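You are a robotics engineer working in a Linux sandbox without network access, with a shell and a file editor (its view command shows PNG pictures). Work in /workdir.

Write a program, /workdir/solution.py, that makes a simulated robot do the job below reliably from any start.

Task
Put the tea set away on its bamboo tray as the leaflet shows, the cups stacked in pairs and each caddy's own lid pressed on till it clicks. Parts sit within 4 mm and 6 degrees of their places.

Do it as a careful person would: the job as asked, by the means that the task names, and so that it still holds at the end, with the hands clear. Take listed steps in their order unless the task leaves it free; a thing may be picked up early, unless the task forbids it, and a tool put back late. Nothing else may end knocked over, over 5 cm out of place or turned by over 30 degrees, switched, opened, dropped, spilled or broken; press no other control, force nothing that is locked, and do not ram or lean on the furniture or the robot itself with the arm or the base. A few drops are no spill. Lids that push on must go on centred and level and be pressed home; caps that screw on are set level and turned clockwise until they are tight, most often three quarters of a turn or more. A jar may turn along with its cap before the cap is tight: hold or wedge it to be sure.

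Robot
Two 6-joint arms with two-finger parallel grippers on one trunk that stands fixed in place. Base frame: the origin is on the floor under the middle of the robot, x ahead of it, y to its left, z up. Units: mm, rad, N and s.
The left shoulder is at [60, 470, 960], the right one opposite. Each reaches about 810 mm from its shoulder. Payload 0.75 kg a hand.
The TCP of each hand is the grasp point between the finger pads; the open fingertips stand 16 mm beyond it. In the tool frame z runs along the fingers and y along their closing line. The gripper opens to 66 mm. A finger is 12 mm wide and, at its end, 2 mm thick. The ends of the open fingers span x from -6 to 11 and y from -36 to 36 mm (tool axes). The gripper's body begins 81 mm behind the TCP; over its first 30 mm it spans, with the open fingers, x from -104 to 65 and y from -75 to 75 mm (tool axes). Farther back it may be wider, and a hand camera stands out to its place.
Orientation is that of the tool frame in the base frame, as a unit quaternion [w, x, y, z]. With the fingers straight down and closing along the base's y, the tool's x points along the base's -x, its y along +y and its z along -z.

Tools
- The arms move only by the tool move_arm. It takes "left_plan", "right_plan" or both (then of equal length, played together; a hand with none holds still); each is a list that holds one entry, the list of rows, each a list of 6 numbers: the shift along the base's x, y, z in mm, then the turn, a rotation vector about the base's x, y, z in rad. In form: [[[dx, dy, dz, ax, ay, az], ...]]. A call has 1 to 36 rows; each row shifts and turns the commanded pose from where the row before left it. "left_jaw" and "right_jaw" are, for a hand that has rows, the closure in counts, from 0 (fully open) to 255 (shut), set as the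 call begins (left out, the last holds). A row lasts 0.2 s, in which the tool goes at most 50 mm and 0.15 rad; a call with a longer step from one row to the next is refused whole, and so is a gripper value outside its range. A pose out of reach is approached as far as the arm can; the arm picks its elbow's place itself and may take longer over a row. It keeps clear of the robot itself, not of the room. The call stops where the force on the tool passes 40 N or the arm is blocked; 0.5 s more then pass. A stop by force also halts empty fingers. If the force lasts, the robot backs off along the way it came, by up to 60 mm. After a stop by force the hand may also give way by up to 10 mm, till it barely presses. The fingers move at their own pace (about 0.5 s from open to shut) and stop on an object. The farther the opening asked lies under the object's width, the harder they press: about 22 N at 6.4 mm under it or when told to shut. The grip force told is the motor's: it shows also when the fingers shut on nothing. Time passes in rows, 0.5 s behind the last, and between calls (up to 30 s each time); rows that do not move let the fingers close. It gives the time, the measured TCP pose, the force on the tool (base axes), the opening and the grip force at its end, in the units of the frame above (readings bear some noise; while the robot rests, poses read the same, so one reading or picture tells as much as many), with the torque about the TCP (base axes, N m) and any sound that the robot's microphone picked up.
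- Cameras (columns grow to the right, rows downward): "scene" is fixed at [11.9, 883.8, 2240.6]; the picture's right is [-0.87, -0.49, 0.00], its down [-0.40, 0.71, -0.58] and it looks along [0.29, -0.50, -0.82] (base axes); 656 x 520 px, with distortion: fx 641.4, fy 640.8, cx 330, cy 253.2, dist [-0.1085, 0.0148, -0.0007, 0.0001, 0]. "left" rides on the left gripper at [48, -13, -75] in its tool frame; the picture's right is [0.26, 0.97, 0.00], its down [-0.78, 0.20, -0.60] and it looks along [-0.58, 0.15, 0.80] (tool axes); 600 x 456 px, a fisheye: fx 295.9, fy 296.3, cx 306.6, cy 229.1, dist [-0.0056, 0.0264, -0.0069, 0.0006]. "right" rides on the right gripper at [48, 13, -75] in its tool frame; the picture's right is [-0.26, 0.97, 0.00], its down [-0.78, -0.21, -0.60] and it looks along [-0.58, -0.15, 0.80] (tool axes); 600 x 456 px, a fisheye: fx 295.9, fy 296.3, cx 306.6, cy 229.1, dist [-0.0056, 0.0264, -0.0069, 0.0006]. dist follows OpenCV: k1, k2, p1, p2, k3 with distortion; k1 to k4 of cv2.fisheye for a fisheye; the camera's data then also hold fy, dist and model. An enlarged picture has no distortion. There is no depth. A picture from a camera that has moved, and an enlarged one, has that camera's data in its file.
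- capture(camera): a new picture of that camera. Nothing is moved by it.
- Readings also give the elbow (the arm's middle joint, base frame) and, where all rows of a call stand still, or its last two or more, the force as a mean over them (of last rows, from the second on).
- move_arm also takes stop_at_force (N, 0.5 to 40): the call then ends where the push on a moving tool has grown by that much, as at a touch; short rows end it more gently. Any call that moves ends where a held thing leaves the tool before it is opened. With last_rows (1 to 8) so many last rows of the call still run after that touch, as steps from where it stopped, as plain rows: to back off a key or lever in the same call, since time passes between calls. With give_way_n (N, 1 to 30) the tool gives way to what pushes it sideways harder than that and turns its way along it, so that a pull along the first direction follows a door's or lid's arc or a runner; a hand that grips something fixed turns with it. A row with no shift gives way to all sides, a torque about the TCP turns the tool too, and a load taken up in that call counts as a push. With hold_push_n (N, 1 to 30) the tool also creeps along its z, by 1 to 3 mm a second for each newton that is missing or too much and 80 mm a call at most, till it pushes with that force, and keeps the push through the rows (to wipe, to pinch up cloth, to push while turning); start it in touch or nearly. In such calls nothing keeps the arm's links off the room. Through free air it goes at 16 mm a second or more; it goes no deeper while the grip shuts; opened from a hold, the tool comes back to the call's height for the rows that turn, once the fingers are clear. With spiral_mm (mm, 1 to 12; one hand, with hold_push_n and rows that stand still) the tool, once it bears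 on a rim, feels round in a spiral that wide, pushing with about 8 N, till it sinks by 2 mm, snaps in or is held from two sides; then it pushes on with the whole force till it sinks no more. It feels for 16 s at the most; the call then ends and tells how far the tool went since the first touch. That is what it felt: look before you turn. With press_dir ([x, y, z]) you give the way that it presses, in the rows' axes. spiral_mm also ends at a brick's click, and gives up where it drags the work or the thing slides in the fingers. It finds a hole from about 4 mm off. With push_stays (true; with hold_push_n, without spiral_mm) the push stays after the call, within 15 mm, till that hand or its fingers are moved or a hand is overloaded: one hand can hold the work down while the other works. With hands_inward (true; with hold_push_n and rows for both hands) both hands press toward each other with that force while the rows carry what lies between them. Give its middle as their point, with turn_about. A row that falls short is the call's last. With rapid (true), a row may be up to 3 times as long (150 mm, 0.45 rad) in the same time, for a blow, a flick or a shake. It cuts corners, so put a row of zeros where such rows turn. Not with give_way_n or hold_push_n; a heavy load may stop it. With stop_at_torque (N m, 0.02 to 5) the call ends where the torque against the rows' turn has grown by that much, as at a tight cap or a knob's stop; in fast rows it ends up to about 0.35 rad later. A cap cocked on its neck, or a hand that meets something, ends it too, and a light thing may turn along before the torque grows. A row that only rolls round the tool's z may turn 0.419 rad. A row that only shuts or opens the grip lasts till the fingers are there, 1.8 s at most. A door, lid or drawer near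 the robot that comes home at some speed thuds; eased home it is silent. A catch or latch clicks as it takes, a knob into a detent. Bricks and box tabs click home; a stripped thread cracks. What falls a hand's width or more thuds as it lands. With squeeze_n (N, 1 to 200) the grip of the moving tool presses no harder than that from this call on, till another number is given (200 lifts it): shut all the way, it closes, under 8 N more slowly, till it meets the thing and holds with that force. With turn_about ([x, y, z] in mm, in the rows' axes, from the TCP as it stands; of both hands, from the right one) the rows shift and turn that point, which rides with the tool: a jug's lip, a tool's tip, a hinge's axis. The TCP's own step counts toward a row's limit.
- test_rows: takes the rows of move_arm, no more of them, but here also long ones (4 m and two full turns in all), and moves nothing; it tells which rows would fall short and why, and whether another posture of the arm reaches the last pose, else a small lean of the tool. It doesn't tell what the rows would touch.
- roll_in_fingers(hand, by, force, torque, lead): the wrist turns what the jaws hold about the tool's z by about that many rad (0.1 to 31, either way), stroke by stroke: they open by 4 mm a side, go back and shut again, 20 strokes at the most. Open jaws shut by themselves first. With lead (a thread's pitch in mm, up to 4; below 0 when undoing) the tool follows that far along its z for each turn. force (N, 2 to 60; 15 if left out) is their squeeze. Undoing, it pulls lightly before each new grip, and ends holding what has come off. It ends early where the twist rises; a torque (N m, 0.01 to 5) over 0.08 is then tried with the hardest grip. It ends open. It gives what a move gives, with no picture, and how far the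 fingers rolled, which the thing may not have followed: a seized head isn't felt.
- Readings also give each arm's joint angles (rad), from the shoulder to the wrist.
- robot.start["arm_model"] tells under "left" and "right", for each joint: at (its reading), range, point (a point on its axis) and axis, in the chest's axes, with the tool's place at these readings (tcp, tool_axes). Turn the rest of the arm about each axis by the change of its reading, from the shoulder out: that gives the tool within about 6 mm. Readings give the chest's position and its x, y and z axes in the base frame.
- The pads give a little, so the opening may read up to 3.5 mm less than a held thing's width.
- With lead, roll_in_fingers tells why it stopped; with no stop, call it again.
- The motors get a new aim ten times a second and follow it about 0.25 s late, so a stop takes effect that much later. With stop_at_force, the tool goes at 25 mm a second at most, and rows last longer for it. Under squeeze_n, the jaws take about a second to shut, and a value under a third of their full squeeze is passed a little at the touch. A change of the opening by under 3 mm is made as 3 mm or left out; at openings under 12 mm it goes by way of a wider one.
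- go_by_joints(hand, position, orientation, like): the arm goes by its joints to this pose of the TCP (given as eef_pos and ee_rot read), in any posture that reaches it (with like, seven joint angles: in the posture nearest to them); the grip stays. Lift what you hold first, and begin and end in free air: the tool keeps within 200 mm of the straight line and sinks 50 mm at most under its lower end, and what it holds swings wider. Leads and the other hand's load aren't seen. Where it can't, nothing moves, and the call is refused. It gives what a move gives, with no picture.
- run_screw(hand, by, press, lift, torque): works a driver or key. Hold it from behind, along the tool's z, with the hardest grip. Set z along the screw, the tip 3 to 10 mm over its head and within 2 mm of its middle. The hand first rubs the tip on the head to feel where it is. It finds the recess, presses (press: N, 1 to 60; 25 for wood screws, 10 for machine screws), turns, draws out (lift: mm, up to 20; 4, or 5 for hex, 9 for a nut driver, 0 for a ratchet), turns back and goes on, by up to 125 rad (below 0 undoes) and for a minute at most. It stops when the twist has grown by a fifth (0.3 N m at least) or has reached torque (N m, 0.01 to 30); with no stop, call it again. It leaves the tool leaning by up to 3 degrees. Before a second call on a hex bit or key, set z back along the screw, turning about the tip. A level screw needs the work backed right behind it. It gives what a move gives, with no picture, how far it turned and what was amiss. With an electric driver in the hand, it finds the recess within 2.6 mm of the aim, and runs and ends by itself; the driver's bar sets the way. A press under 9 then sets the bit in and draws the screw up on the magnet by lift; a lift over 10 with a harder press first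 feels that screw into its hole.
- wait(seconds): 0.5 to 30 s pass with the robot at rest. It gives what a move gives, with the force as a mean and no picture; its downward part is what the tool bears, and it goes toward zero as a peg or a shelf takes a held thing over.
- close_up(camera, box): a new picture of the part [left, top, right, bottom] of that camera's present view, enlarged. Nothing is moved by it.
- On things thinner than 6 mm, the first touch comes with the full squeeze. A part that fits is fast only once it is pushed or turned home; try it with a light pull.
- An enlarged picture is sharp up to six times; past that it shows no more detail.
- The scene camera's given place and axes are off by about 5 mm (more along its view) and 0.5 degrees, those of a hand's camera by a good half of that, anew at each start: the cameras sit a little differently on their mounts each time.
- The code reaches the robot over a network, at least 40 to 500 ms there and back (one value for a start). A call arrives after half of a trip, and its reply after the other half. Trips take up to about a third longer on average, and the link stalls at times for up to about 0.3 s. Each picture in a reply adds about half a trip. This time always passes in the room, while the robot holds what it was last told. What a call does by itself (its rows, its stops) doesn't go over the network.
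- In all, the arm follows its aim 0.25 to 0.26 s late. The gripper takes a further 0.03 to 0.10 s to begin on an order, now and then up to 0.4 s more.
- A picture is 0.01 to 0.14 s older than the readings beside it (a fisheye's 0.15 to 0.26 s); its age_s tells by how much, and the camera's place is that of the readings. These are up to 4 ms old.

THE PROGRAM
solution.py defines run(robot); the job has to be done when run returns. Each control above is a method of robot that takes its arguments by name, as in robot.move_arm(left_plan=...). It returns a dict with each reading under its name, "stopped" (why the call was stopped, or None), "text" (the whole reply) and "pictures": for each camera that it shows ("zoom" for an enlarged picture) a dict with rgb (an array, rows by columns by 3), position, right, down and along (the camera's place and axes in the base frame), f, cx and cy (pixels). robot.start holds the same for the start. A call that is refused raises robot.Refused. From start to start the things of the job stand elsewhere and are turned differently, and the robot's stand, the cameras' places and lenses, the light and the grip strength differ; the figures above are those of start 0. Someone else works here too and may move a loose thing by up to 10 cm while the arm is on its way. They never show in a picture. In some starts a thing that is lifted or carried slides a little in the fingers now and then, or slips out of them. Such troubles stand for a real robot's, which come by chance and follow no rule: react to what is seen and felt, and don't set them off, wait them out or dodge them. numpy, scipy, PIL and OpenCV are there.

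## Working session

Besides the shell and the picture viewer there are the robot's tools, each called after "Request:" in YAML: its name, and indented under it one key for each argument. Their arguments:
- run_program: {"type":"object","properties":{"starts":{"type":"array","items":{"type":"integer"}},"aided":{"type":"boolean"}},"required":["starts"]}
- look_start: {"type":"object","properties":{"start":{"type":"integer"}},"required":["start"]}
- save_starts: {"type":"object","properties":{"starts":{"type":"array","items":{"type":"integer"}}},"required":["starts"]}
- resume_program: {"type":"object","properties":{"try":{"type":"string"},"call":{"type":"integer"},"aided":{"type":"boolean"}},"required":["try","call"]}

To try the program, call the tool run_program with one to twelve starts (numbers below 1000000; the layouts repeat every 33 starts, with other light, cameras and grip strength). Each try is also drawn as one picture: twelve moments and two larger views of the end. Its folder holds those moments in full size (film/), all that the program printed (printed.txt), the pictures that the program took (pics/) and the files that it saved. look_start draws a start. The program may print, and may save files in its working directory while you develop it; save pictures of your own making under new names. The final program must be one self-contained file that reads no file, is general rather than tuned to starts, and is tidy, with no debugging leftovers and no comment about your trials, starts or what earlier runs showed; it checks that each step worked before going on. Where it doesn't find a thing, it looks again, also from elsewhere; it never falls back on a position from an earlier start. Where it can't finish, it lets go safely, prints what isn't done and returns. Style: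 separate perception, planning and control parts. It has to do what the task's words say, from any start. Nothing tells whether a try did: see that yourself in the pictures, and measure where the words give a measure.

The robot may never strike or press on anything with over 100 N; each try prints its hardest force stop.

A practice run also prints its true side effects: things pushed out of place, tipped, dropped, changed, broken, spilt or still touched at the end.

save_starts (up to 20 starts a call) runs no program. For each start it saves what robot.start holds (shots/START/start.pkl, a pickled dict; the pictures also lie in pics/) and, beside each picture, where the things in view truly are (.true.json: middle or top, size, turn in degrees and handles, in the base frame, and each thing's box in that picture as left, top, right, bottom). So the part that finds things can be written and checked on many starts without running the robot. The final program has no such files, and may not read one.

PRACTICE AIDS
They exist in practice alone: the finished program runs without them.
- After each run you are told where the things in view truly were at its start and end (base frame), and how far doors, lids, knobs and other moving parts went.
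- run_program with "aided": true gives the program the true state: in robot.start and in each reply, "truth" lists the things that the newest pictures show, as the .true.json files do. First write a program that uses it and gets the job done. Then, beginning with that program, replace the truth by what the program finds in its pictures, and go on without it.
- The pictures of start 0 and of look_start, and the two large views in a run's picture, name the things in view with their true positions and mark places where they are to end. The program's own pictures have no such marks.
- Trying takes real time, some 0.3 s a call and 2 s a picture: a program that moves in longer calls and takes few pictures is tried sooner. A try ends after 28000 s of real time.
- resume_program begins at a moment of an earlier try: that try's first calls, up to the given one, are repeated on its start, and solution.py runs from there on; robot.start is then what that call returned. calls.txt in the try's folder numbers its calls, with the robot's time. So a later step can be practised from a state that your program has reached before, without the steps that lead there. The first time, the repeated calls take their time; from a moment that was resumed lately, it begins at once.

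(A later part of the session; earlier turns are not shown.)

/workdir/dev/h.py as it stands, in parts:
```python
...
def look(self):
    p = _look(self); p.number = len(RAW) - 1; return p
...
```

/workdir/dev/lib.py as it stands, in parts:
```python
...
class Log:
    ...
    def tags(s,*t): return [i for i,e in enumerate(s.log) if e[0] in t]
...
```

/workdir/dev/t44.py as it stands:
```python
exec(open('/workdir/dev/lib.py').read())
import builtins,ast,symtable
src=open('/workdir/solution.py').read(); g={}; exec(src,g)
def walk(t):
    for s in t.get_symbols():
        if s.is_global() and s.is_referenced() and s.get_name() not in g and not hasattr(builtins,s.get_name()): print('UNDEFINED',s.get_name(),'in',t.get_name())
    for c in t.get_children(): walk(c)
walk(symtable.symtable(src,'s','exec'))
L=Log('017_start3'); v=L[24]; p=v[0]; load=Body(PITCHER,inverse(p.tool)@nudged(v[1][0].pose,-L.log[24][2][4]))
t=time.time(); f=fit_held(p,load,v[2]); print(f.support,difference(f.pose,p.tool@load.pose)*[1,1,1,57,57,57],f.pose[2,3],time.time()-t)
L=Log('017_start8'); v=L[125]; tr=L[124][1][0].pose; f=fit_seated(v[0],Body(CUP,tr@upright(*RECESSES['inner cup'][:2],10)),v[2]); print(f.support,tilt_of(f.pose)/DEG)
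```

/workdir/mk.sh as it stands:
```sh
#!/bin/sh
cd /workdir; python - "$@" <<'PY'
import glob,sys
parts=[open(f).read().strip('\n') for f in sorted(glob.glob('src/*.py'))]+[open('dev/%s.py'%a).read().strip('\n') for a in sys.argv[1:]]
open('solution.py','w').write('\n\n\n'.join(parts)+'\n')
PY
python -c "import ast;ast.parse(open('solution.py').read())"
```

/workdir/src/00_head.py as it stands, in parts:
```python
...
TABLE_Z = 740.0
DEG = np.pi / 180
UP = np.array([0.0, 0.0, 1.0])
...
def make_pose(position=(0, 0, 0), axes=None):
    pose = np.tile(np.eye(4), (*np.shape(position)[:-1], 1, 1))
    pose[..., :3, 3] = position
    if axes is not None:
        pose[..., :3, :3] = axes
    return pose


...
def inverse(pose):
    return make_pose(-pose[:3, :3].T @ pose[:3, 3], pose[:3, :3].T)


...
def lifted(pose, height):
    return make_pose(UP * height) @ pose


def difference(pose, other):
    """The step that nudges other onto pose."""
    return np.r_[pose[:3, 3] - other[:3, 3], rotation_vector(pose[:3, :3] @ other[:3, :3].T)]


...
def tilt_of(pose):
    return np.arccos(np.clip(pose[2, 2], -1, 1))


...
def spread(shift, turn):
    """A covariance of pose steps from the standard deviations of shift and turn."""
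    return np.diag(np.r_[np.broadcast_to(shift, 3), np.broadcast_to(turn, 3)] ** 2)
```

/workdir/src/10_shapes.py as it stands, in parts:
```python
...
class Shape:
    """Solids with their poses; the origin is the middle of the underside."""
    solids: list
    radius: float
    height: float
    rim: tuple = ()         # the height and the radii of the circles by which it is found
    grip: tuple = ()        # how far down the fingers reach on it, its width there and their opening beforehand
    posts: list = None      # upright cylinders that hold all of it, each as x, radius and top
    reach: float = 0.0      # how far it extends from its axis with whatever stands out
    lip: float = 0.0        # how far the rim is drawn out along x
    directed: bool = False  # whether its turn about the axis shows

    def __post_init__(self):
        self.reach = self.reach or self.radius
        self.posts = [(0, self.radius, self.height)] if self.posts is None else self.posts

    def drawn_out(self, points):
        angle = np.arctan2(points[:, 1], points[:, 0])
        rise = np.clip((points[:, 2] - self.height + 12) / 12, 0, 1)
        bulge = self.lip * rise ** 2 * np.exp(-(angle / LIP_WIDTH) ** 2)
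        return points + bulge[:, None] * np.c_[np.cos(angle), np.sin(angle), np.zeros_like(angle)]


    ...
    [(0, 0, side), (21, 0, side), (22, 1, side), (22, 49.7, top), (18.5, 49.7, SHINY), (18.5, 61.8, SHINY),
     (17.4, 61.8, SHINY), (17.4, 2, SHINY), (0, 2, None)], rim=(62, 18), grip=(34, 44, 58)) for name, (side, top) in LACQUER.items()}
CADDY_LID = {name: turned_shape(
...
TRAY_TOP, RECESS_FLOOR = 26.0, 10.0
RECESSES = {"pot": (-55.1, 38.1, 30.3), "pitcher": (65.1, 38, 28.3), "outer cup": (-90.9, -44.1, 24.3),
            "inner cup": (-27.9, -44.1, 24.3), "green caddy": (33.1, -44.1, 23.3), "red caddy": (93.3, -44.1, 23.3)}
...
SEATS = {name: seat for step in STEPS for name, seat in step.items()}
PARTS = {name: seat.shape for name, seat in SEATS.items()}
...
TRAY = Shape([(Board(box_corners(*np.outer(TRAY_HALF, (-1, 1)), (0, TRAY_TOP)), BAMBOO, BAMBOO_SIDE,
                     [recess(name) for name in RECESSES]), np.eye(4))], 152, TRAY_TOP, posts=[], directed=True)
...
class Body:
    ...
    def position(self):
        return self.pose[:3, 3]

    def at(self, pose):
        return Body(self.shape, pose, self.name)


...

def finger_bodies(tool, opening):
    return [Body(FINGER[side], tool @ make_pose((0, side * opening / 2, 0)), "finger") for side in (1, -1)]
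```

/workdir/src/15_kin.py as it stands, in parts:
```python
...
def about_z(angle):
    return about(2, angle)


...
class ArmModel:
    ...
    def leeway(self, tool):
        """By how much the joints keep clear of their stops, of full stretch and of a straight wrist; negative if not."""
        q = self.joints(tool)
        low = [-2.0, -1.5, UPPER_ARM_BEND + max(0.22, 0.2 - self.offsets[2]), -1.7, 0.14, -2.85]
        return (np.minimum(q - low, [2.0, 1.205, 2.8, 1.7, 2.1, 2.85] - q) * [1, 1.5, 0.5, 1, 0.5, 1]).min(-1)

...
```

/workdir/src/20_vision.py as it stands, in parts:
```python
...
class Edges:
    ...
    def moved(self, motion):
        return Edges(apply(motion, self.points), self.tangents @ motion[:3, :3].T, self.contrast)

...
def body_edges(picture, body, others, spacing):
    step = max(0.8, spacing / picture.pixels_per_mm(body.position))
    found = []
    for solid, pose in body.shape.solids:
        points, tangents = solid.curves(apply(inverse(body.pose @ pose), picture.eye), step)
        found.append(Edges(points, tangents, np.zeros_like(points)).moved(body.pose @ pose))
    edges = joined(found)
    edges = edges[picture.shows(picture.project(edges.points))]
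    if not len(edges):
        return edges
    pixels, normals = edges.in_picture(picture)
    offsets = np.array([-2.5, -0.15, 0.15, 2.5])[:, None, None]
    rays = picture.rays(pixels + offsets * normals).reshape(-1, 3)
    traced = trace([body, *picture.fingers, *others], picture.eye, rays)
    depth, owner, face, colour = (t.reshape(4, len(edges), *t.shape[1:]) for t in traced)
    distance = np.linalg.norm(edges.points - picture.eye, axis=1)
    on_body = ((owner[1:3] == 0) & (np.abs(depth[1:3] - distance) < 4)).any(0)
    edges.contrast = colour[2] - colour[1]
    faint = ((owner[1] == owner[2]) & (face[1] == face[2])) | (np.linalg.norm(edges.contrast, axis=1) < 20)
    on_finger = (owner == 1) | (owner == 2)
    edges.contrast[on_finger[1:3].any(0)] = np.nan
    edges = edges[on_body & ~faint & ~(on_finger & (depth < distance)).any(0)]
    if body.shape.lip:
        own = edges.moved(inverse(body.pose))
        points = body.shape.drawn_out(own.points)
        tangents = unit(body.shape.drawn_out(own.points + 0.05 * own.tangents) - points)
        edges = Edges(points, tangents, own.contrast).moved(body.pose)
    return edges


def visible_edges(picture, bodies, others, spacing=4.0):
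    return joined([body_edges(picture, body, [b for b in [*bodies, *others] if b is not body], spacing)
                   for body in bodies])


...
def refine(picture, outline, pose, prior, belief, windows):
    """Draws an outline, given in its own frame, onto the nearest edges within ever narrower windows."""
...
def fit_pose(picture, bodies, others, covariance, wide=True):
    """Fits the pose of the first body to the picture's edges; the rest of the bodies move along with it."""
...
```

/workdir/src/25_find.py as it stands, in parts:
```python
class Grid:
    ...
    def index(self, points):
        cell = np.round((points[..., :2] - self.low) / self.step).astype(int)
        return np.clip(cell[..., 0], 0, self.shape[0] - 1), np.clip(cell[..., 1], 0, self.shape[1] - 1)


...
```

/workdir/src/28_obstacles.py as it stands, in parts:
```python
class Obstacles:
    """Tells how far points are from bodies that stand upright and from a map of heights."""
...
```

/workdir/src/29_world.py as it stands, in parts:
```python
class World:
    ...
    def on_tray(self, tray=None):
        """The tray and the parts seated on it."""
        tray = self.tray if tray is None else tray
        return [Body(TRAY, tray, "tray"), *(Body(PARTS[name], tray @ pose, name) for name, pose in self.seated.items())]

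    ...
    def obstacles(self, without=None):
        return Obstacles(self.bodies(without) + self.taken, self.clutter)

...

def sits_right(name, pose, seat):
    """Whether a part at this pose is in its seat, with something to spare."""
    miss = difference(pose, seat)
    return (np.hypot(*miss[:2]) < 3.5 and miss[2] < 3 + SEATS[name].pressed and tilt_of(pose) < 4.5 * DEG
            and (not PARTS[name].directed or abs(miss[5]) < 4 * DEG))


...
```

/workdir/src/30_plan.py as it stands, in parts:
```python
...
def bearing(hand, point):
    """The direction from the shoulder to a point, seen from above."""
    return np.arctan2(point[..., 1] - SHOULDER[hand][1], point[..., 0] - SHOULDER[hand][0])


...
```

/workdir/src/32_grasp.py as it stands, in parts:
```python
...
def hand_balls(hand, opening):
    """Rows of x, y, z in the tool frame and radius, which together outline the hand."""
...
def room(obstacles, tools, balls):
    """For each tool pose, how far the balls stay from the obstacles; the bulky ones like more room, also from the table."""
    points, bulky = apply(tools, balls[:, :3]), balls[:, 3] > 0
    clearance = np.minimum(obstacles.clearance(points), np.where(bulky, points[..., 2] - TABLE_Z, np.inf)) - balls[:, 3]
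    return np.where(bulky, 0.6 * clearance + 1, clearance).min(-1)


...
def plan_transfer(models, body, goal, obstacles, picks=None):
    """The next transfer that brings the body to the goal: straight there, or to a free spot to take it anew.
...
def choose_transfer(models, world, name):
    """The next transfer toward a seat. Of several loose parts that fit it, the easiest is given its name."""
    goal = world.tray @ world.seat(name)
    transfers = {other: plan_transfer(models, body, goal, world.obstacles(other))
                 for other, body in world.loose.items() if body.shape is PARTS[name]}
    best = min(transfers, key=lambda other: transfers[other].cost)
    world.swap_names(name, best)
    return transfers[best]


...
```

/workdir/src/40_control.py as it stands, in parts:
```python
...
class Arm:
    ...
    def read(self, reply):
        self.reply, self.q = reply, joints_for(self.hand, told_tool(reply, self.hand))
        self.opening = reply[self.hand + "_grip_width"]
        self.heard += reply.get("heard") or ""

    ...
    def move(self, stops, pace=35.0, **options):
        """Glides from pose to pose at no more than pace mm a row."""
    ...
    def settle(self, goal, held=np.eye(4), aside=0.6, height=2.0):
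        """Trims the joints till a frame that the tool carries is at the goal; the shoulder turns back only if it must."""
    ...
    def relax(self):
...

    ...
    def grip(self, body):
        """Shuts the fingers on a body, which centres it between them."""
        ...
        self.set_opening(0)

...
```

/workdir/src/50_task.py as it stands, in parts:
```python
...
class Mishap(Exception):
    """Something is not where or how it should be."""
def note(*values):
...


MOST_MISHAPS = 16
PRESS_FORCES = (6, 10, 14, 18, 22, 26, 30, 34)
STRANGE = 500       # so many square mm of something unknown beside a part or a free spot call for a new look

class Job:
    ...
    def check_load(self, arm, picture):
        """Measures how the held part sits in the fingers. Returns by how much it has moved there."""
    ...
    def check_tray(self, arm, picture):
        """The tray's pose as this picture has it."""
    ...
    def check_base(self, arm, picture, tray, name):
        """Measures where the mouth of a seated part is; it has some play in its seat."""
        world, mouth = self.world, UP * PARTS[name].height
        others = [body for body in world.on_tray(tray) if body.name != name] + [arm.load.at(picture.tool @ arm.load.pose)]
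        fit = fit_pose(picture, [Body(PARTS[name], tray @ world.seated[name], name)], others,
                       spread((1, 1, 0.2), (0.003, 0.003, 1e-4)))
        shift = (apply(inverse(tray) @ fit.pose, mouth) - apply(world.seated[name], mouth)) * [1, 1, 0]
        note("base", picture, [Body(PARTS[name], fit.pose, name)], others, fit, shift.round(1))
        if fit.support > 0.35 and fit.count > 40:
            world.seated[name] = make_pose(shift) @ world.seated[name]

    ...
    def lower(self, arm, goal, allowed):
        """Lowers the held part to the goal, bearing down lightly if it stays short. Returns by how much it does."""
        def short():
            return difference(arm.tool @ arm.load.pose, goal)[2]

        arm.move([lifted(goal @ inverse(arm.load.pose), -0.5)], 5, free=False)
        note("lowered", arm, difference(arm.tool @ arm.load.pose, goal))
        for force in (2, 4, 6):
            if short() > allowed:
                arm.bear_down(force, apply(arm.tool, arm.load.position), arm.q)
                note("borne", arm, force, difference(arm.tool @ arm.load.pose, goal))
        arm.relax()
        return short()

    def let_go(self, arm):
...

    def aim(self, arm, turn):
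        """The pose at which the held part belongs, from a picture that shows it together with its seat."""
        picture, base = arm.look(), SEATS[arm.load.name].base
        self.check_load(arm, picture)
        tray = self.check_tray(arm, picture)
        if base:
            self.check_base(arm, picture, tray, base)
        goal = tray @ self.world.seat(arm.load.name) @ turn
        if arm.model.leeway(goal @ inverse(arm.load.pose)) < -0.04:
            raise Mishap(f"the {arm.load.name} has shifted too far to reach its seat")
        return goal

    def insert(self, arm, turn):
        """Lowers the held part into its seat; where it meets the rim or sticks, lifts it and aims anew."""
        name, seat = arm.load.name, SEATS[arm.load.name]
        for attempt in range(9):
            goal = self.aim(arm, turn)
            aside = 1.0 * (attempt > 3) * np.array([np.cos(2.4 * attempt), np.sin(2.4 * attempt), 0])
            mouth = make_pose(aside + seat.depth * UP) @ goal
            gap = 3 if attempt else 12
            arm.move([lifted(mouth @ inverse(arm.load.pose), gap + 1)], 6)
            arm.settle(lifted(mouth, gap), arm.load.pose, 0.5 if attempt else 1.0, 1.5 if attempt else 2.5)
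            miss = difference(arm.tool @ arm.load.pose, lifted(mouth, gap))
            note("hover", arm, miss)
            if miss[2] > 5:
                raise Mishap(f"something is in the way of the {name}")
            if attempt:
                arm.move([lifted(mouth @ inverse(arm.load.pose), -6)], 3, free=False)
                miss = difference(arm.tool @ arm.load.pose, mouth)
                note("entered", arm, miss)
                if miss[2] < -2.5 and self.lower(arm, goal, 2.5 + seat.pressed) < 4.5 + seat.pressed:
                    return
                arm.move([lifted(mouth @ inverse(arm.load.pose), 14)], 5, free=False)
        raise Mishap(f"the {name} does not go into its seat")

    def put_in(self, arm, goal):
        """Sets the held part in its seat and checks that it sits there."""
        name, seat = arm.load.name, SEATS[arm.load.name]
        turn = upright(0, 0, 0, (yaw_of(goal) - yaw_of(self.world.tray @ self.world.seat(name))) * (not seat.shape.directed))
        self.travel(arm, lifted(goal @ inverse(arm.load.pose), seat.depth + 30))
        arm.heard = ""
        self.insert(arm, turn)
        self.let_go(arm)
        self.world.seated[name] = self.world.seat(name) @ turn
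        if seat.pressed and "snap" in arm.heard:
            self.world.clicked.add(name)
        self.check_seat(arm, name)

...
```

```bash
cd /workdir && python - <<'E'
import re
p='src/10_shapes.py'; s=open(p).read()
s=s.replace("""    directed: bool = False  # whether its turn about the axis shows
""","""    directed: bool = False  # whether its turn about the axis shows
    glossy: bool = False    # whether its faces mirror their surroundings
""")
s=s.replace("""(0, 2, None)], rim=(62, 18), grip=(34, 44, 58)) for name""","""(0, 2, None)], rim=(62, 18), grip=(34, 44, 58), glossy=True) for name""")
open(p,'w').write(s)
p='src/20_vision.py'; s=open(p).read()
s=s.replace("""    edges.contrast[on_finger[1:3].any(0)] = np.nan
""","""    edges.contrast[on_finger[1:3].any(0) | body.shape.glossy & (owner[1:3] == 0).all(0)] = np.nan
""")
open(p,'w').write(s)
E
time python dev/t55.py 018 019
cat > dev/t56.py <<'E'
exec(open('/workdir/dev/lib.py').read())
# glossy flag on lids: in-hand and seated fits
import collections
out=collections.defaultdict(list)
for d in sorted(sum((glob.glob('/workdir/runs/%s_*/log.pkl'%r) for r in sys.argv[1:]),[])):
    L=Log(d.split('/')[-2]); log=L.log; prev=None
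    for i in L.tags('in hand','seated'):
        if log[i][2][1][0][3] not in ('green lid','red lid'): continue
        pic,b,others,fit=L[i][:4]; b=b[0]; row=[]
        for g in (False,True):
            b.shape.glossy=g
            f=fit_pose(pic,[b],others,spread(2,0.03),wide=False); row.append([f.support,np.linalg.norm(difference(f.pose,b.pose)[:3]),tilt_of(f.pose)/DEG])
        out[log[i][0],b.name].append(row)
for k,v in out.items(): print(k,len(v),np.mean(v,0).ravel(),np.percentile(v,95,axis=0).ravel())
E
time python dev/t56.py 019
```

```text
sd [0.17 0.17 0.17 0.17] [0.85 0.74 0.74 0.88]
max [1.05 0.98 0.99 1.05] [1.85 1.74 1.74 1.85]
sup [0.54 0.53 0.53 0.54] [0.71 0.71 0.72 0.72]
('in hand', 'green lid') 29 [0.59 0.04 1.27 0.57 0.08 1.36] [0.7  0.12 4.55 0.66 0.18 5.05]
('seated', 'green lid') 23 [0.59 0.36 1.06 0.63 0.5  1.03] [0.67 1.2  2.36 0.77 1.45 2.03]
('in hand', 'red lid') 35 [0.63 0.04 0.61 0.63 0.06 0.53] [0.77 0.08 1.21 0.72 0.13 1.07]
('seated', 'red lid') 22 [0.56 0.11 0.84 0.64 0.28 0.81] [0.65 0.21 0.93 0.75 0.55 1.17]
real	0m14.968s
user	0m15.126s
sys	0m0.268s

real	0m7.749s
user	0m7.816s
sys	0m0.128s
```

```bash
cd /workdir && python - <<'E'
p='src/29_world.py'; s=open(p).read()
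s=s.replace('''def sits_right(name, pose, seat):''','''def fit_recess(picture, name, tray, others):
    """The tray's pose, shifted so that the mouth of one recess lies best on the picture."""
    x, y, radius = RECESSES[name]
    edges = visible_edges(picture, [Body(TRAY, tray)], others, 2.5).moved(inverse(tray))
    edges = edges[(np.hypot(*(edges.points[:, :2] - (x, y)).T) < radius + 2) & (edges.points[:, 2] > TRAY_TOP - 3)]
    if len(edges) < 20:
        return tray
    fit = refine(picture, edges, tray, tray, np.linalg.inv(spread((0.7, 0.7, 0.01), 1e-4)), (3, 2))
    return fit.pose if fit.support > 0.5 else tray


def sits_right(name, pose, seat):''')
open(p,'w').write(s)

p='src/50_task.py'; s=open(p).read()
s=s.replace('''                       spread((1, 1, 0.2), (0.003, 0.003, 1e-4)))
''','''                       spread((1, 1, 0.2), (0.003, 0.003, 1e-4)), wide=False)
''')
old=s[s.index('    def aim(self, arm, turn):'):s.index('    def put_in(self, arm, goal):')]
new='''    def aim(self, arm, turn):
        """The pose at which the held part belongs, from a picture that shows it together with its seat."""
        world, picture, name = self.world, arm.look(), arm.load.name
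        self.check_load(arm, picture)
        tray = self.check_tray(arm, picture)
        if SEATS[name].base:
            self.check_base(arm, picture, tray, SEATS[name].base)
        else:
            tray = fit_recess(picture, name, tray, [*world.on_tray(tray)[1:], arm.load.at(picture.tool @ arm.load.pose)])
        goal = tray @ world.seat(name) @ turn
        tool, balls = goal @ inverse(arm.load.pose), hand_balls(arm.hand, PARTS[name].grip[1])
        note("aim", arm.model.leeway(tool), room(Obstacles(world.on_tray(tray)), tool, balls))
        if arm.model.leeway(tool) < -0.04 or room(Obstacles(world.on_tray(tray)), tool, balls) < -3.5:
            raise Mishap(f"the {name} has shifted too far to reach its seat")
        return goal

    def is_home(self, arm, goal):
        """Whether a new picture shows the held part level and all the way down; it may have swung in the fingers."""
        self.check_load(arm, arm.look())
        pose = arm.tool @ arm.load.pose
        note("home", difference(pose, goal), tilt_of(pose) / DEG)
        return tilt_of(pose) < 4.5 * DEG and difference(pose, goal)[2] < 4.5 + SEATS[arm.load.name].pressed

    def insert(self, arm, turn):
        """Lowers the held part into its seat; where it meets the rim or sticks, lifts it and aims anew."""
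        name, seat = arm.load.name, SEATS[arm.load.name]
        for attempt in range(10):
            goal = self.aim(arm, turn)
            aside = (attempt > 3) * np.array([np.cos(2.4 * attempt), np.sin(2.4 * attempt), 0])
            inward = about_z(bearing(arm.hand, goal[:3, 3])) @ [-OUTWARD_DRIFT, 0, 0]
            mouth = make_pose(aside + inward + seat.depth * UP) @ goal
            gap = 3 if attempt else 12
            arm.move([lifted(mouth @ inverse(arm.load.pose), gap + 1)], 6)
            arm.settle(lifted(mouth, gap), arm.load.pose, 0.5 if attempt else 1.0, 1.5 if attempt else 2.5)
            miss = difference(arm.tool @ arm.load.pose, lifted(mouth, gap))
            note("hover", arm, miss)
            if miss[2] > 5:
                raise Mishap(f"something is in the way of the {name}")
            if attempt:
                arm.move([lifted(mouth @ inverse(arm.load.pose), -6)], 3, free=False)
                miss = difference(arm.tool @ arm.load.pose, mouth)
                note("entered", arm, miss)
                if miss[2] < -2.5:
                    self.lower(arm, goal, 2.5 + seat.pressed)
                    if self.is_home(arm, goal):
                        return
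                arm.move([lifted(arm.tool, 14 - difference(arm.tool @ arm.load.pose, mouth)[2])], 5, free=False)
        raise Mishap(f"the {name} does not go into its seat")

'''
s=s.replace(old,new)
s=s.replace('''        """Lowers the held part to the goal, bearing down lightly if it stays short. Returns by how much it does."""
        def short():
            return difference(arm.tool @ arm.load.pose, goal)[2]

''','''        """Lowers the held part to the goal, bearing down lightly if it stays short by more than is allowed."""
''')
s=s.replace("            if short() > allowed:","            if difference(arm.tool @ arm.load.pose, goal)[2] > allowed:")
s=s.replace("        arm.relax()\n        return short()\n","        arm.relax()\n")
s=s.replace("MOST_MISHAPS = 16\n","MOST_MISHAPS = 16\nOUTWARD_DRIFT = 0.3  # how far the soft arm strays from its shoulder while it lowers a part\n")
open(p,'w').write(s)

p='src/32_grasp.py'; s=open(p).read()
s=s.replace('''    goal = world.tray @ world.seat(name)
    transfers = {other: plan_transfer(models, body, goal, world.obstacles(other))
                 for other, body in world.loose.items() if body.shape is PARTS[name]}
''','''    goal = world.tray @ world.seat(name)
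    alike = [body for body in world.loose.values() if body.shape is PARTS[name]]
    transfers = {body.name: plan_transfer(models, body, goal, world.obstacles(body.name))
                 for body in [body for body in alike if not stands(body)] or alike}
''')
open(p,'w').write(s)
p='src/10_shapes.py'; s=open(p).read()
s=s.replace('''def finger_bodies(''','''def stands(body):
    """Whether the body stands upright on the table."""
    return tilt_of(body.pose) < 3 * DEG and body.position[2] < TABLE_Z + 6


def finger_bodies(''')
open(p,'w').write(s)
E
./mk.sh h && python dev/t44.py
```

```text
UNDEFINED name in top
UNDEFINED side in top
UNDEFINED top in top
UNDEFINED place in top
UNDEFINED step in top
UNDEFINED seat in top
UNDEFINED z in top
UNDEFINED x0 in top
UNDEFINED x1 in top
UNDEFINED y0 in top
UNDEFINED y1 in top
UNDEFINED x in top
UNDEFINED y in top
UNDEFINED post in top
0.6904216874418769 [  0.38  -0.16 -23.35   1.5    0.56   2.08] 745.8230579702791 0.7897200584411621
0.774590118819244 10.178647399127877
```

Request:
run_program:
  starts: [122,123,124,125,126,127,128,129,130,131,132]

```text
start 122: the program ran to its end; ended at 796 s after 463 calls; force stops 0; side effects: none; picture: runs/021_start122/film.png
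truly, at the start (base frame, mm): bamboo tea tray middle [522.0, 135.0, 753.0], turned -103.0 degrees; small clay pot middle [646.0, 398.0, 765.0], turned -83.0 degrees; steel infuser middle [545.0, 372.0, 759.0], turned -142.0 degrees; clay pot lid middle [446.0, 344.0, 753.0], turned -81.0 degrees; small pitcher middle [343.0, 288.0, 771.0], turned -102.0 degrees; tasting cup middle [358.0, 171.0, 756.0], turned -153.0 degrees; tasting cup middle [352.0, 394.0, 756.0], turned -90.0 degrees; tasting cup middle [355.0, 42.0, 756.0], turned 130.0 degrees; tasting cup middle [360.0, -199.0, 756.0], turned -172.0 degrees; green caddy middle [315.0, -110.0, 771.0], turned -159.0 degrees; red caddy middle [576.0, -59.0, 771.0], turned 116.0 degrees; green caddy lid middle [553.0, -205.0, 748.0], turned -38.0 degrees; red caddy lid middle [457.0, -80.0, 748.0], turned -171.0 degrees; battery candle middle [388.0, 515.0, 775.0], turned -90.0 degrees; candle cup middle [373.0, 585.0, 757.0], turned -90.0 degrees; lantern roof middle [528.0, 590.0, 772.0], turned -80.0 degrees
truly, at the end (base frame, mm): bamboo tea tray middle [522.0, 136.0, 753.0], turned -103.0 degrees; small clay pot middle [572.0, 182.0, 775.0], turned -103.0 degrees; steel infuser middle [573.0, 182.0, 789.0], turned -164.0 degrees; clay pot lid middle [573.0, 182.0, 816.0], turned -93.0 degrees; small pitcher middle [544.0, 64.0, 781.0], turned -102.0 degrees; tasting cup middle [499.0, 235.0, 766.0], turned -141.0 degrees; tasting cup middle [486.0, 173.0, 766.0], turned -109.0 degrees; tasting cup middle [500.0, 235.0, 790.0], turned 158.0 degrees; tasting cup middle [487.0, 174.0, 790.0], turned -138.0 degrees; green caddy middle [471.0, 115.0, 781.0], turned -178.0 degrees; red caddy middle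 [457.0, 56.0, 781.0], turned 133.0 degrees; green caddy lid middle [471.0, 115.0, 808.0], turned 8.0 degrees; red caddy lid middle [457.0, 56.0, 808.0], turned 171.0 degrees; battery candle middle [388.0, 515.0, 775.0], turned -90.0 degrees; gourd finial middle [308.0, 625.0, 759.0], turned -90.0 degrees; candle cup middle [373.0, 585.0, 757.0], turned -90.0 degrees
The tea set is put away.
calls 463 pics 134 cpu 160 MB 271

start 123: the program ran to its end; ended at 990 s after 563 calls; force stops 0; side effects: none; picture: runs/021_start123/film.png
truly, at the start (base frame, mm): bamboo tea tray middle [541.0, -14.0, 753.0], turned -116.0 degrees; small clay pot middle [486.0, 282.0, 765.0], turned -170.0 degrees; steel infuser middle [497.0, 195.0, 759.0], turned 5.0 degrees; clay pot lid middle [596.0, 210.0, 753.0], turned 130.0 degrees; small pitcher middle [330.0, 165.0, 771.0], turned 153.0 degrees; tasting cup middle [353.0, 81.0, 756.0], turned 4.0 degrees; tasting cup middle [328.0, 10.0, 756.0], turned -87.0 degrees; tasting cup middle [635.0, -237.0, 756.0], turned -30.0 degrees; tasting cup middle [423.0, -231.0, 756.0], turned -66.0 degrees; green caddy middle [657.0, -322.0, 771.0], turned -177.0 degrees; red caddy middle [513.0, -221.0, 771.0], turned 127.0 degrees; green caddy lid middle [542.0, -341.0, 748.0], turned -126.0 degrees; red caddy lid middle [320.0, -106.0, 748.0], turned 78.0 degrees; battery candle middle [438.0, 365.0, 775.0], turned -90.0 degrees; leaflet middle [834.0, -84.0, 873.0], turned -95.0 degrees
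truly, at the end (base frame, mm): bamboo tea tray middle [541.0, -14.0, 753.0], turned -116.0 degrees; small clay pot middle [600.0, 18.0, 775.0], turned -115.0 degrees; steel infuser middle [601.0, 18.0, 789.0], turned 44.0 degrees; clay pot lid middle [601.0, 18.0, 816.0], turned 156.0 degrees; small pitcher middle [548.0, -90.0, 781.0], turned -116.0 degrees; tasting cup middle [542.0, 86.0, 766.0], turned 14.0 degrees; tasting cup middle [514.0, 30.0, 766.0], turned -47.0 degrees; tasting cup middle [542.0, 86.0, 790.0], turned 10.0 degrees; tasting cup middle [514.0, 30.0, 790.0], turned -7.0 degrees; green caddy middle [486.0, -26.0, 781.0], turned -144.0 degrees; red caddy middle [462.0, -80.0, 781.0], turned 144.0 degrees; green caddy lid middle [486.0, -26.0, 808.0], turned -97.0 degrees; red caddy lid middle [462.0, -80.0, 808.0], turned 70.0 degrees; gourd finial middle [358.0, 475.0, 759.0], turned -90.0 degrees; battery candle middle [438.0, 365.0, 775.0], turned -90.0 degrees; candle cup middle [423.0, 435.0, 757.0], turned -90.0 degrees
Taking stock again: the pot is not where it was
The tea set is put away.
calls 563 pics 167 cpu 218 MB 309

start 124: the program ran to its end; ended at 766 s after 453 calls; force stops 0; side effects: none; picture: runs/021_start124/film.png
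truly, at the start (base frame, mm): bamboo tea tray middle [512.0, -119.0, 753.0], turned -88.0 degrees; small clay pot middle [586.0, 94.0, 765.0], turned 76.0 degrees; steel infuser middle [439.0, 205.0, 759.0], turned -152.0 degrees; clay pot lid middle [571.0, 204.0, 753.0], turned 16.0 degrees; small pitcher middle [293.0, 160.0, 771.0], turned 55.0 degrees; tasting cup middle [473.0, 80.0, 756.0], turned 133.0 degrees; tasting cup middle [319.0, 16.0, 756.0], turned -172.0 degrees; tasting cup middle [310.0, -360.0, 756.0], turned -14.0 degrees; tasting cup middle [564.0, -359.0, 756.0], turned -91.0 degrees; green caddy middle [736.0, -307.0, 771.0], turned -74.0 degrees; red caddy middle [318.0, -139.0, 771.0], turned 16.0 degrees; green caddy lid middle [428.0, -352.0, 748.0], turned 14.0 degrees; red caddy lid middle [500.0, -334.0, 748.0], turned 91.0 degrees; battery candle middle [388.0, 315.0, 775.0], turned -90.0 degrees; candle cup middle [373.0, 385.0, 757.0], turned -90.0 degrees
truly, at the end (base frame, mm): bamboo tea tray middle [511.0, -119.0, 753.0], turned -88.0 degrees; small clay pot middle [548.0, -62.0, 775.0], turned -89.0 degrees; steel infuser middle [548.0, -63.0, 789.0], turned 151.0 degrees; clay pot lid middle [548.0, -64.0, 816.0], turned -41.0 degrees; small pitcher middle [551.0, -183.0, 781.0], turned -89.0 degrees; tasting cup middle [467.0, -92.0, 790.0], turned 148.0 degrees; tasting cup middle [464.0, -30.0, 766.0], turned 172.0 degrees; tasting cup middle [465.0, -30.0, 790.0], turned 66.0 degrees; tasting cup middle [467.0, -92.0, 766.0], turned -59.0 degrees; green caddy middle [467.0, -155.0, 781.0], turned -5.0 degrees; red caddy middle [472.0, -214.0, 781.0], turned -8.0 degrees; green caddy lid middle [467.0, -155.0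, 808.0], turned 35.0 degrees; red caddy lid middle [472.0, -214.0, 808.0], turned 106.0 degrees; gourd finial middle [308.0, 425.0, 759.0], turned -90.0 degrees; battery candle middle [388.0, 315.0, 775.0], turned -90.0 degrees; candle cup middle [373.0, 385.0, 757.0], turned -90.0 degrees
The tea set is put away.
calls 453 pics 128 cpu 162 MB 276

start 125: the program ran to its end; ended at 879 s after 531 calls; force stops 0; side effects: none; picture: runs/021_start125/film.png
truly, at the start (base frame, mm): bamboo tea tray middle [541.0, -6.0, 753.0], turned -87.0 degrees; small clay pot middle [784.0, 302.0, 765.0], turned -169.0 degrees; steel infuser middle [536.0, 273.0, 759.0], turned -64.0 degrees; clay pot lid middle [624.0, 198.0, 753.0], turned -27.0 degrees; small pitcher middle [376.0, 361.0, 771.0], turned -30.0 degrees; tasting cup middle [383.0, 223.0, 756.0], turned 154.0 degrees; tasting cup middle [370.0, 139.0, 756.0], turned 97.0 degrees; tasting cup middle [368.0, 56.0, 756.0], turned 41.0 degrees; tasting cup middle [373.0, -196.0, 756.0], turned -45.0 degrees; green caddy middle [465.0, -262.0, 771.0], turned 26.0 degrees; red caddy middle [618.0, -259.0, 771.0], turned 13.0 degrees; green caddy lid middle [376.0, -114.0, 748.0], turned 77.0 degrees; red caddy lid middle [545.0, -213.0, 748.0], turned 144.0 degrees
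truly, at the end (base frame, mm): bamboo tea tray middle [541.0, -6.0, 753.0], turned -87.0 degrees; small clay pot middle [576.0, 51.0, 775.0], turned -86.0 degrees; steel infuser middle [576.0, 49.0, 789.0], turned -115.0 degrees; clay pot lid middle [576.0, 49.0, 816.0], turned -25.0 degrees; small pitcher middle [581.0, -69.0, 781.0], turned -86.0 degrees; tasting cup middle [496.0, 17.0, 790.0], turned 110.0 degrees; tasting cup middle [492.0, 83.0, 766.0], turned 109.0 degrees; tasting cup middle [495.0, 18.0, 766.0], turned 50.0 degrees; tasting cup middle [492.0, 83.0, 790.0], turned 24.0 degrees; green caddy middle [499.0, -41.0, 781.0], turned 36.0 degrees; red caddy middle [503.0, -102.0, 781.0], turned 57.0 degrees; green caddy lid middle [499.0, -41.0, 808.0], turned 44.0 degrees; red caddy lid middle [503.0, -102.0, 808.0], turned 153.0 degrees; battery candle middle [438.0, 465.0, 775.0], turned -90.0 degrees; gourd finial middle [358.0, 575.0, 759.0], turned -90.0 degrees
Taking stock again: stopped in row 4 (left hand): the held thing left the tool; the commanded pose is now the measured one
The tea set is put away.
calls 531 pics 158 cpu 174 MB 297

start 126: the program ran to its end; ended at 851 s after 446 calls; force stops 0; side effects: none; picture: runs/021_start126/film.png
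truly, at the start (base frame, mm): bamboo tea tray middle [516.0, 6.0, 753.0], turned -84.0 degrees; small clay pot middle [601.0, 197.0, 765.0], turned 180.0 degrees; steel infuser middle [545.0, 330.0, 759.0], turned 51.0 degrees; clay pot lid middle [320.0, 335.0, 753.0], turned -111.0 degrees; small pitcher middle [315.0, 144.0, 771.0], turned 179.0 degrees; tasting cup middle [356.0, 230.0, 756.0], turned -54.0 degrees; tasting cup middle [350.0, 66.0, 756.0], turned -85.0 degrees; tasting cup middle [348.0, -62.0, 756.0], turned -72.0 degrees; tasting cup middle [340.0, -295.0, 756.0], turned -142.0 degrees; green caddy middle [288.0, -146.0, 771.0], turned -165.0 degrees; red caddy middle [429.0, -180.0, 771.0], turned 115.0 degrees; green caddy lid middle [532.0, -248.0, 748.0], turned 82.0 degrees; red caddy lid middle [642.0, -305.0, 748.0], turned 81.0 degrees
truly, at the end (base frame, mm): bamboo tea tray middle [516.0, 6.0, 753.0], turned -84.0 degrees; small clay pot middle [548.0, 66.0, 775.0], turned -84.0 degrees; steel infuser middle [548.0, 65.0, 789.0], turned 39.0 degrees; clay pot lid middle [548.0, 65.0, 816.0], turned 178.0 degrees; small pitcher middle [561.0, -55.0, 781.0], turned -85.0 degrees; tasting cup middle [463.0, 92.0, 766.0], turned -59.0 degrees; tasting cup middle [470.0, 30.0, 766.0], turned -80.0 degrees; tasting cup middle [464.0, 91.0, 790.0], turned -54.0 degrees; tasting cup middle [471.0, 30.0, 790.0], turned -177.0 degrees; green caddy middle [475.0, -31.0, 781.0], turned -135.0 degrees; red caddy middle [483.0, -91.0, 781.0], turned 138.0 degrees; green caddy lid middle [475.0, -31.0, 808.0], turned 107.0 degrees; red caddy lid middle [483.0, -91.0, 808.0], turned 107.0 degrees; battery candle middle [388.0, 415.0, 775.0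], turned -90.0 degrees; gourd finial middle [308.0, 525.0, 759.0], turned -90.0 degrees; candle cup middle [373.0, 485.0, 757.0], turned -90.0 degrees
The tea set is put away.
calls 446 pics 130 cpu 175 MB 275

start 127: the program ran to its end; ended at 767 s after 438 calls; force stops 0; side effects: none; picture: runs/021_start127/film.png
truly, at the start (base frame, mm): bamboo tea tray middle [493.0, 195.0, 753.0], turned -90.0 degrees; small clay pot middle [429.0, 470.0, 765.0], turned -55.0 degrees; steel infuser middle [597.0, 370.0, 759.0], turned -109.0 degrees; clay pot lid middle [631.0, 108.0, 753.0], turned 170.0 degrees; small pitcher middle [325.0, 446.0, 771.0], turned -6.0 degrees; tasting cup middle [326.0, 333.0, 756.0], turned 37.0 degrees; tasting cup middle [340.0, 153.0, 756.0], turned -69.0 degrees; tasting cup middle [338.0, 228.0, 756.0], turned 3.0 degrees; tasting cup middle [319.0, 68.0, 756.0], turned -14.0 degrees; green caddy middle [385.0, -99.0, 771.0], turned -5.0 degrees; red caddy middle [604.0, -35.0, 771.0], turned 17.0 degrees; green caddy lid middle [467.0, -57.0, 748.0], turned 8.0 degrees; red caddy lid middle [314.0, -60.0, 748.0], turned 116.0 degrees; battery candle middle [388.0, 615.0, 775.0], turned -90.0 degrees
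truly, at the end (base frame, mm): bamboo tea tray middle [493.0, 195.0, 753.0], turned -90.0 degrees; small clay pot middle [532.0, 250.0, 775.0], turned -92.0 degrees; steel infuser middle [531.0, 248.0, 789.0], turned -98.0 degrees; clay pot lid middle [531.0, 248.0, 816.0], turned 176.0 degrees; small pitcher middle [531.0, 130.0, 781.0], turned -88.0 degrees; tasting cup middle [451.0, 284.0, 790.0], turned 37.0 degrees; tasting cup middle [448.0, 223.0, 766.0], turned -51.0 degrees; tasting cup middle [450.0, 285.0, 766.0], turned 26.0 degrees; tasting cup middle [448.0, 222.0, 790.0], turned -8.0 degrees; green caddy middle [448.0, 162.0, 781.0], turned -27.0 degrees; red caddy middle [448.0, 101.0, 781.0], turned 34.0 degrees; green caddy lid middle [448.0, 162.0, 808.0], turned -3.0 degrees; red caddy lid middle [448.0, 101.0, 808.0], turned 140.0 degrees
The tea set is put away.
calls 438 pics 126 cpu 129 MB 272

start 128: the program ran to its end; ended at 831 s after 481 calls; force stops 0; side effects: none; picture: runs/021_start128/film.png
truly, at the start (base frame, mm): bamboo tea tray middle [491.0, -35.0, 753.0], turned -90.0 degrees; small clay pot middle [491.0, 208.0, 765.0], turned -155.0 degrees; steel infuser middle [616.0, 262.0, 759.0], turned -154.0 degrees; clay pot lid middle [291.0, 253.0, 753.0], turned 4.0 degrees; small pitcher middle [312.0, 352.0, 771.0], turned -74.0 degrees; tasting cup middle [341.0, 117.0, 756.0], turned 109.0 degrees; tasting cup middle [425.0, 316.0, 756.0], turned -39.0 degrees; tasting cup middle [621.0, -126.0, 756.0], turned -171.0 degrees; tasting cup middle [316.0, -176.0, 756.0], turned -2.0 degrees; green caddy middle [556.0, -228.0, 771.0], turned 123.0 degrees; red caddy middle [394.0, -296.0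, 771.0], turned 64.0 degrees; green caddy lid middle [326.0, 32.0, 748.0], turned -162.0 degrees; red caddy lid middle [481.0, -296.0, 748.0], turned -177.0 degrees; battery candle middle [388.0, 415.0, 775.0], turned -90.0 degrees; candle cup middle [373.0, 485.0, 757.0], turned -90.0 degrees; lantern roof middle [528.0, 490.0, 772.0], turned -80.0 degrees
truly, at the end (base frame, mm): bamboo tea tray middle [492.0, -36.0, 753.0], turned -90.0 degrees; small clay pot middle [530.0, 19.0, 775.0], turned -90.0 degrees; steel infuser middle [531.0, 17.0, 789.0], turned -177.0 degrees; clay pot lid middle [532.0, 17.0, 816.0], turned 64.0 degrees; small pitcher middle [530.0, -102.0, 781.0], turned -91.0 degrees; tasting cup middle [447.0, 54.0, 766.0], turned 114.0 degrees; tasting cup middle [447.0, 54.0, 790.0], turned -56.0 degrees; tasting cup middle [449.0, -9.0, 790.0], turned -135.0 degrees; tasting cup middle [448.0, -9.0, 766.0], turned -1.0 degrees; green caddy middle [447.0, -70.0, 781.0], turned 161.0 degrees; red caddy middle [446.0, -129.0, 781.0], turned 99.0 degrees; green caddy lid middle [447.0, -70.0, 808.0], turned -174.0 degrees; red caddy lid middle [446.0, -129.0, 808.0], turned -161.0 degrees; battery candle middle [388.0, 415.0, 775.0], turned -90.0 degrees; gourd finial middle [308.0, 525.0, 759.0], turned -90.0 degrees; candle cup middle [373.0, 485.0, 757.0], turned -90.0 degrees
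The tea set is put away.
calls 481 pics 138 cpu 164 MB 271

start 129: the program ran to its end; ended at 845 s after 455 calls; force stops 0; side effects: none; picture: runs/021_start129/film.png
truly, at the start (base frame, mm): bamboo tea tray middle [505.0, -72.0, 753.0], turned -2.0 degrees; small clay pot middle [606.0, 220.0, 765.0], turned 169.0 degrees; steel infuser middle [359.0, 259.0, 759.0], turned 82.0 degrees; clay pot lid middle [386.0, 72.0, 753.0], turned 144.0 degrees; small pitcher middle [448.0, 164.0, 771.0], turned 172.0 degrees; tasting cup middle [319.0, 164.0, 756.0], turned 157.0 degrees; tasting cup middle [305.0, -29.0, 756.0], turned -51.0 degrees; tasting cup middle [326.0, -156.0, 756.0], turned 4.0 degrees; tasting cup middle [380.0, -331.0, 756.0], turned 51.0 degrees; green caddy middle [549.0, -280.0, 771.0], turned -173.0 degrees; red caddy middle [602.0, -357.0, 771.0], turned 32.0 degrees; green caddy lid middle [292.0, -275.0, 748.0], turned -62.0 degrees; red caddy lid middle [467.0, -280.0, 748.0], turned 22.0 degrees; battery candle middle [388.0, 365.0, 775.0], turned -90.0 degrees
truly, at the end (base frame, mm): bamboo tea tray middle [503.0, -74.0, 753.0], turned -2.0 degrees; small clay pot middle [448.0, -33.0, 775.0], turned -3.0 degrees; steel infuser middle [449.0, -33.0, 789.0], turned 21.0 degrees; clay pot lid middle [449.0, -32.0, 816.0], turned 129.0 degrees; small pitcher middle [568.0, -39.0, 781.0], turned -2.0 degrees; tasting cup middle [474.0, -116.0, 790.0], turned 95.0 degrees; tasting cup middle [410.0, -114.0, 790.0], turned -65.0 degrees; tasting cup middle [410.0, -115.0, 766.0], turned 7.0 degrees; tasting cup middle [473.0, -116.0, 766.0], turned 66.0 degrees; green caddy middle [533.0, -118.0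, 781.0], turned -169.0 degrees; red caddy middle [593.0, -122.0, 781.0], turned 41.0 degrees; green caddy lid middle [533.0, -118.0, 808.0], turned -18.0 degrees; red caddy lid middle [593.0, -122.0, 808.0], turned 73.0 degrees; battery candle middle [388.0, 365.0, 775.0], turned -90.0 degrees; candle cup middle [373.0, 435.0, 757.0], turned -90.0 degrees; drip pan middle [388.0, 520.0, 746.0], turned -90.0 degrees
The tea set is put away.
calls 455 pics 135 cpu 163 MB 280

start 130: the program ran to its end; ended at 1023 s after 539 calls; force stops 0; side effects: none; picture: runs/021_start130/film.png
truly, at the start (base frame, mm): bamboo tea tray middle [523.0, -93.0, 753.0], turned -105.0 degrees; small clay pot middle [570.0, 159.0, 765.0], turned 152.0 degrees; steel infuser middle [451.0, 108.0, 759.0], turned -110.0 degrees; clay pot lid middle [605.0, 264.0, 753.0], turned 52.0 degrees; small pitcher middle [387.0, 224.0, 771.0], turned 107.0 degrees; tasting cup middle [436.0, 298.0, 756.0], turned 175.0 degrees; tasting cup middle [292.0, -264.0, 756.0], turned 121.0 degrees; tasting cup middle [358.0, 141.0, 756.0], turned 174.0 degrees; tasting cup middle [324.0, -71.0, 756.0], turned -66.0 degrees; green caddy middle [306.0, -161.0, 771.0], turned -101.0 degrees; red caddy middle [491.0, -287.0, 771.0], turned -53.0 degrees; green caddy lid middle [389.0, -302.0, 748.0], turned -150.0 degrees; red caddy lid middle [573.0, -314.0, 748.0], turned 21.0 degrees
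truly, at the end (base frame, mm): bamboo tea tray middle [524.0, -92.0, 753.0], turned -106.0 degrees; small clay pot middle [577.0, -48.0, 775.0], turned -106.0 degrees; steel infuser middle [577.0, -49.0, 789.0], turned -126.0 degrees; clay pot lid middle [576.0, -48.0, 816.0], turned -3.0 degrees; small pitcher middle [542.0, -165.0, 781.0], turned -107.0 degrees; tasting cup middle [507.0, 5.0, 790.0], turned 88.0 degrees; tasting cup middle [489.0, -53.0, 790.0], turned 93.0 degrees; tasting cup middle [506.0, 6.0, 766.0], turned 135.0 degrees; tasting cup middle [490.0, -53.0, 766.0], turned -75.0 degrees; green caddy middle [473.0, -111.0, 781.0], turned -105.0 degrees; red caddy middle [456.0, -169.0, 781.0], turned -27.0 degrees; green caddy lid middle [473.0, -111.0, 808.0], turned -136.0 degrees; red caddy lid middle [456.0, -169.0, 808.0], turned 53.0 degrees; battery candle middle [388.0, 365.0, 775.0], turned -90.0 degrees; candle cup middle [373.0, 435.0, 757.0], turned -90.0 degrees; drip pan middle [388.0, 520.0, 746.0], turned -90.0 degrees
Taking stock again: the pot lid is not where it was
The tea set is put away.
calls 539 pics 164 cpu 196 MB 307

start 131: the program ran to its end; ended at 294 s after 111 calls; force stops 0; side effects: none; picture: runs/021_start131/film.png
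truly, at the start (base frame, mm): bamboo tea tray middle [562.0, 11.0, 753.0], turned 179.0 degrees; small clay pot middle [633.0, 360.0, 765.0], turned -176.0 degrees; steel infuser middle [417.0, 350.0, 759.0], turned 57.0 degrees; clay pot lid middle [356.0, 195.0, 753.0], turned 60.0 degrees; small pitcher middle [548.0, 172.0, 771.0], turned 129.0 degrees; tasting cup middle [385.0, 93.0, 756.0], turned -103.0 degrees; tasting cup middle [317.0, 123.0, 756.0], turned 92.0 degrees; tasting cup middle [466.0, -160.0, 756.0], turned 69.0 degrees; tasting cup middle [364.0, -166.0, 756.0], turned -148.0 degrees; green caddy middle [542.0, -185.0, 771.0], turned 3.0 degrees; red caddy middle [681.0, -125.0, 771.0], turned 13.0 degrees; green caddy lid middle [420.0, -279.0, 748.0], turned -137.0 degrees; red caddy lid middle [691.0, -213.0, 748.0], turned -44.0 degrees
truly, at the end (base frame, mm): bamboo tea tray middle [562.0, 11.0, 753.0], turned 179.0 degrees; small clay pot middle [356.0, -11.0, 765.0], turned 164.0 degrees; steel infuser middle [417.0, 350.0, 759.0], turned 57.0 degrees; clay pot lid middle [356.0, 195.0, 753.0], turned 60.0 degrees; small pitcher middle [548.0, 172.0, 771.0], turned 129.0 degrees; tasting cup middle [385.0, 93.0, 756.0], turned -103.0 degrees; tasting cup middle [317.0, 123.0, 756.0], turned 92.0 degrees; tasting cup middle [466.0, -160.0, 756.0], turned 69.0 degrees; tasting cup middle [364.0, -166.0, 756.0], turned -148.0 degrees; green caddy middle [542.0, -185.0, 771.0], turned 3.0 degrees; red caddy middle [681.0, -125.0, 771.0], turned 13.0 degrees; green caddy lid middle [420.0, -279.0, 748.0], turned -137.0 degrees; red caddy lid middle [691.0, -213.0, 748.0], turned -44.0 degrees; battery candle middle [438.0, 465.0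, 775.0], turned -90.0 degrees; gourd finial middle [358.0, 575.0, 759.0], turned -90.0 degrees; candle cup middle [423.0, 535.0, 757.0], turned -90.0 degrees
Giving up: the pot could not be seated
Not done: pot, pitcher, infuser, pot lid, outer cup, inner cup, outer top cup, inner top cup, green caddy, red caddy, green lid, red lid
calls 111 pics 45 cpu 92 MB 278

start 132: the program ran to its end; ended at 874 s after 441 calls; force stops 0; side effects: none; picture: runs/021_start132/film.png
truly, at the start (base frame, mm): bamboo tea tray middle [538.0, -55.0, 753.0], turned -91.0 degrees; small clay pot middle [628.0, 180.0, 765.0], turned 174.0 degrees; steel infuser middle [723.0, 287.0, 759.0], turned -41.0 degrees; clay pot lid middle [454.0, 242.0, 753.0], turned -105.0 degrees; small pitcher middle [389.0, 321.0, 771.0], turned 7.0 degrees; tasting cup middle [397.0, -21.0, 756.0], turned 31.0 degrees; tasting cup middle [343.0, 193.0, 756.0], turned -154.0 degrees; tasting cup middle [399.0, 114.0, 756.0], turned 155.0 degrees; tasting cup middle [328.0, -116.0, 756.0], turned -112.0 degrees; green caddy middle [649.0, -225.0, 771.0], turned 101.0 degrees; red caddy middle [431.0, -238.0, 771.0], turned 178.0 degrees; green caddy lid middle [404.0, -170.0, 748.0], turned 20.0 degrees; red caddy lid middle [565.0, -282.0, 748.0], turned -151.0 degrees
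truly, at the end (base frame, mm): bamboo tea tray middle [537.0, -55.0, 753.0], turned -91.0 degrees; small clay pot middle [577.0, 1.0, 775.0], turned -92.0 degrees; steel infuser middle [578.0, 0.0, 789.0], turned -70.0 degrees; clay pot lid middle [578.0, 0.0, 816.0], turned -63.0 degrees; small pitcher middle [574.0, -120.0, 781.0], turned -90.0 degrees; tasting cup middle [494.0, 39.0, 790.0], turned 37.0 degrees; tasting cup middle [495.0, -25.0, 790.0], turned 140.0 degrees; tasting cup middle [494.0, 38.0, 766.0], turned 138.0 degrees; tasting cup middle [494.0, -25.0, 766.0], turned -94.0 degrees; green caddy middle [494.0, -87.0, 781.0], turned 125.0 degrees; red caddy middle [493.0, -148.0, 781.0], turned -149.0 degrees; green caddy lid middle [494.0, -87.0, 808.0], turned 31.0 degrees; red caddy lid middle [493.0, -148.0, 808.0], turned -136.0 degrees; gourd finial middle [358.0, 525.0, 759.0], turned -90.0 degrees; battery candle middle [438.0, 415.0, 775.0], turned -90.0 degrees; candle cup middle [423.0, 485.0, 757.0], turned -90.0 degrees
The tea set is put away.
calls 441 pics 137 cpu 161 MB 267
```

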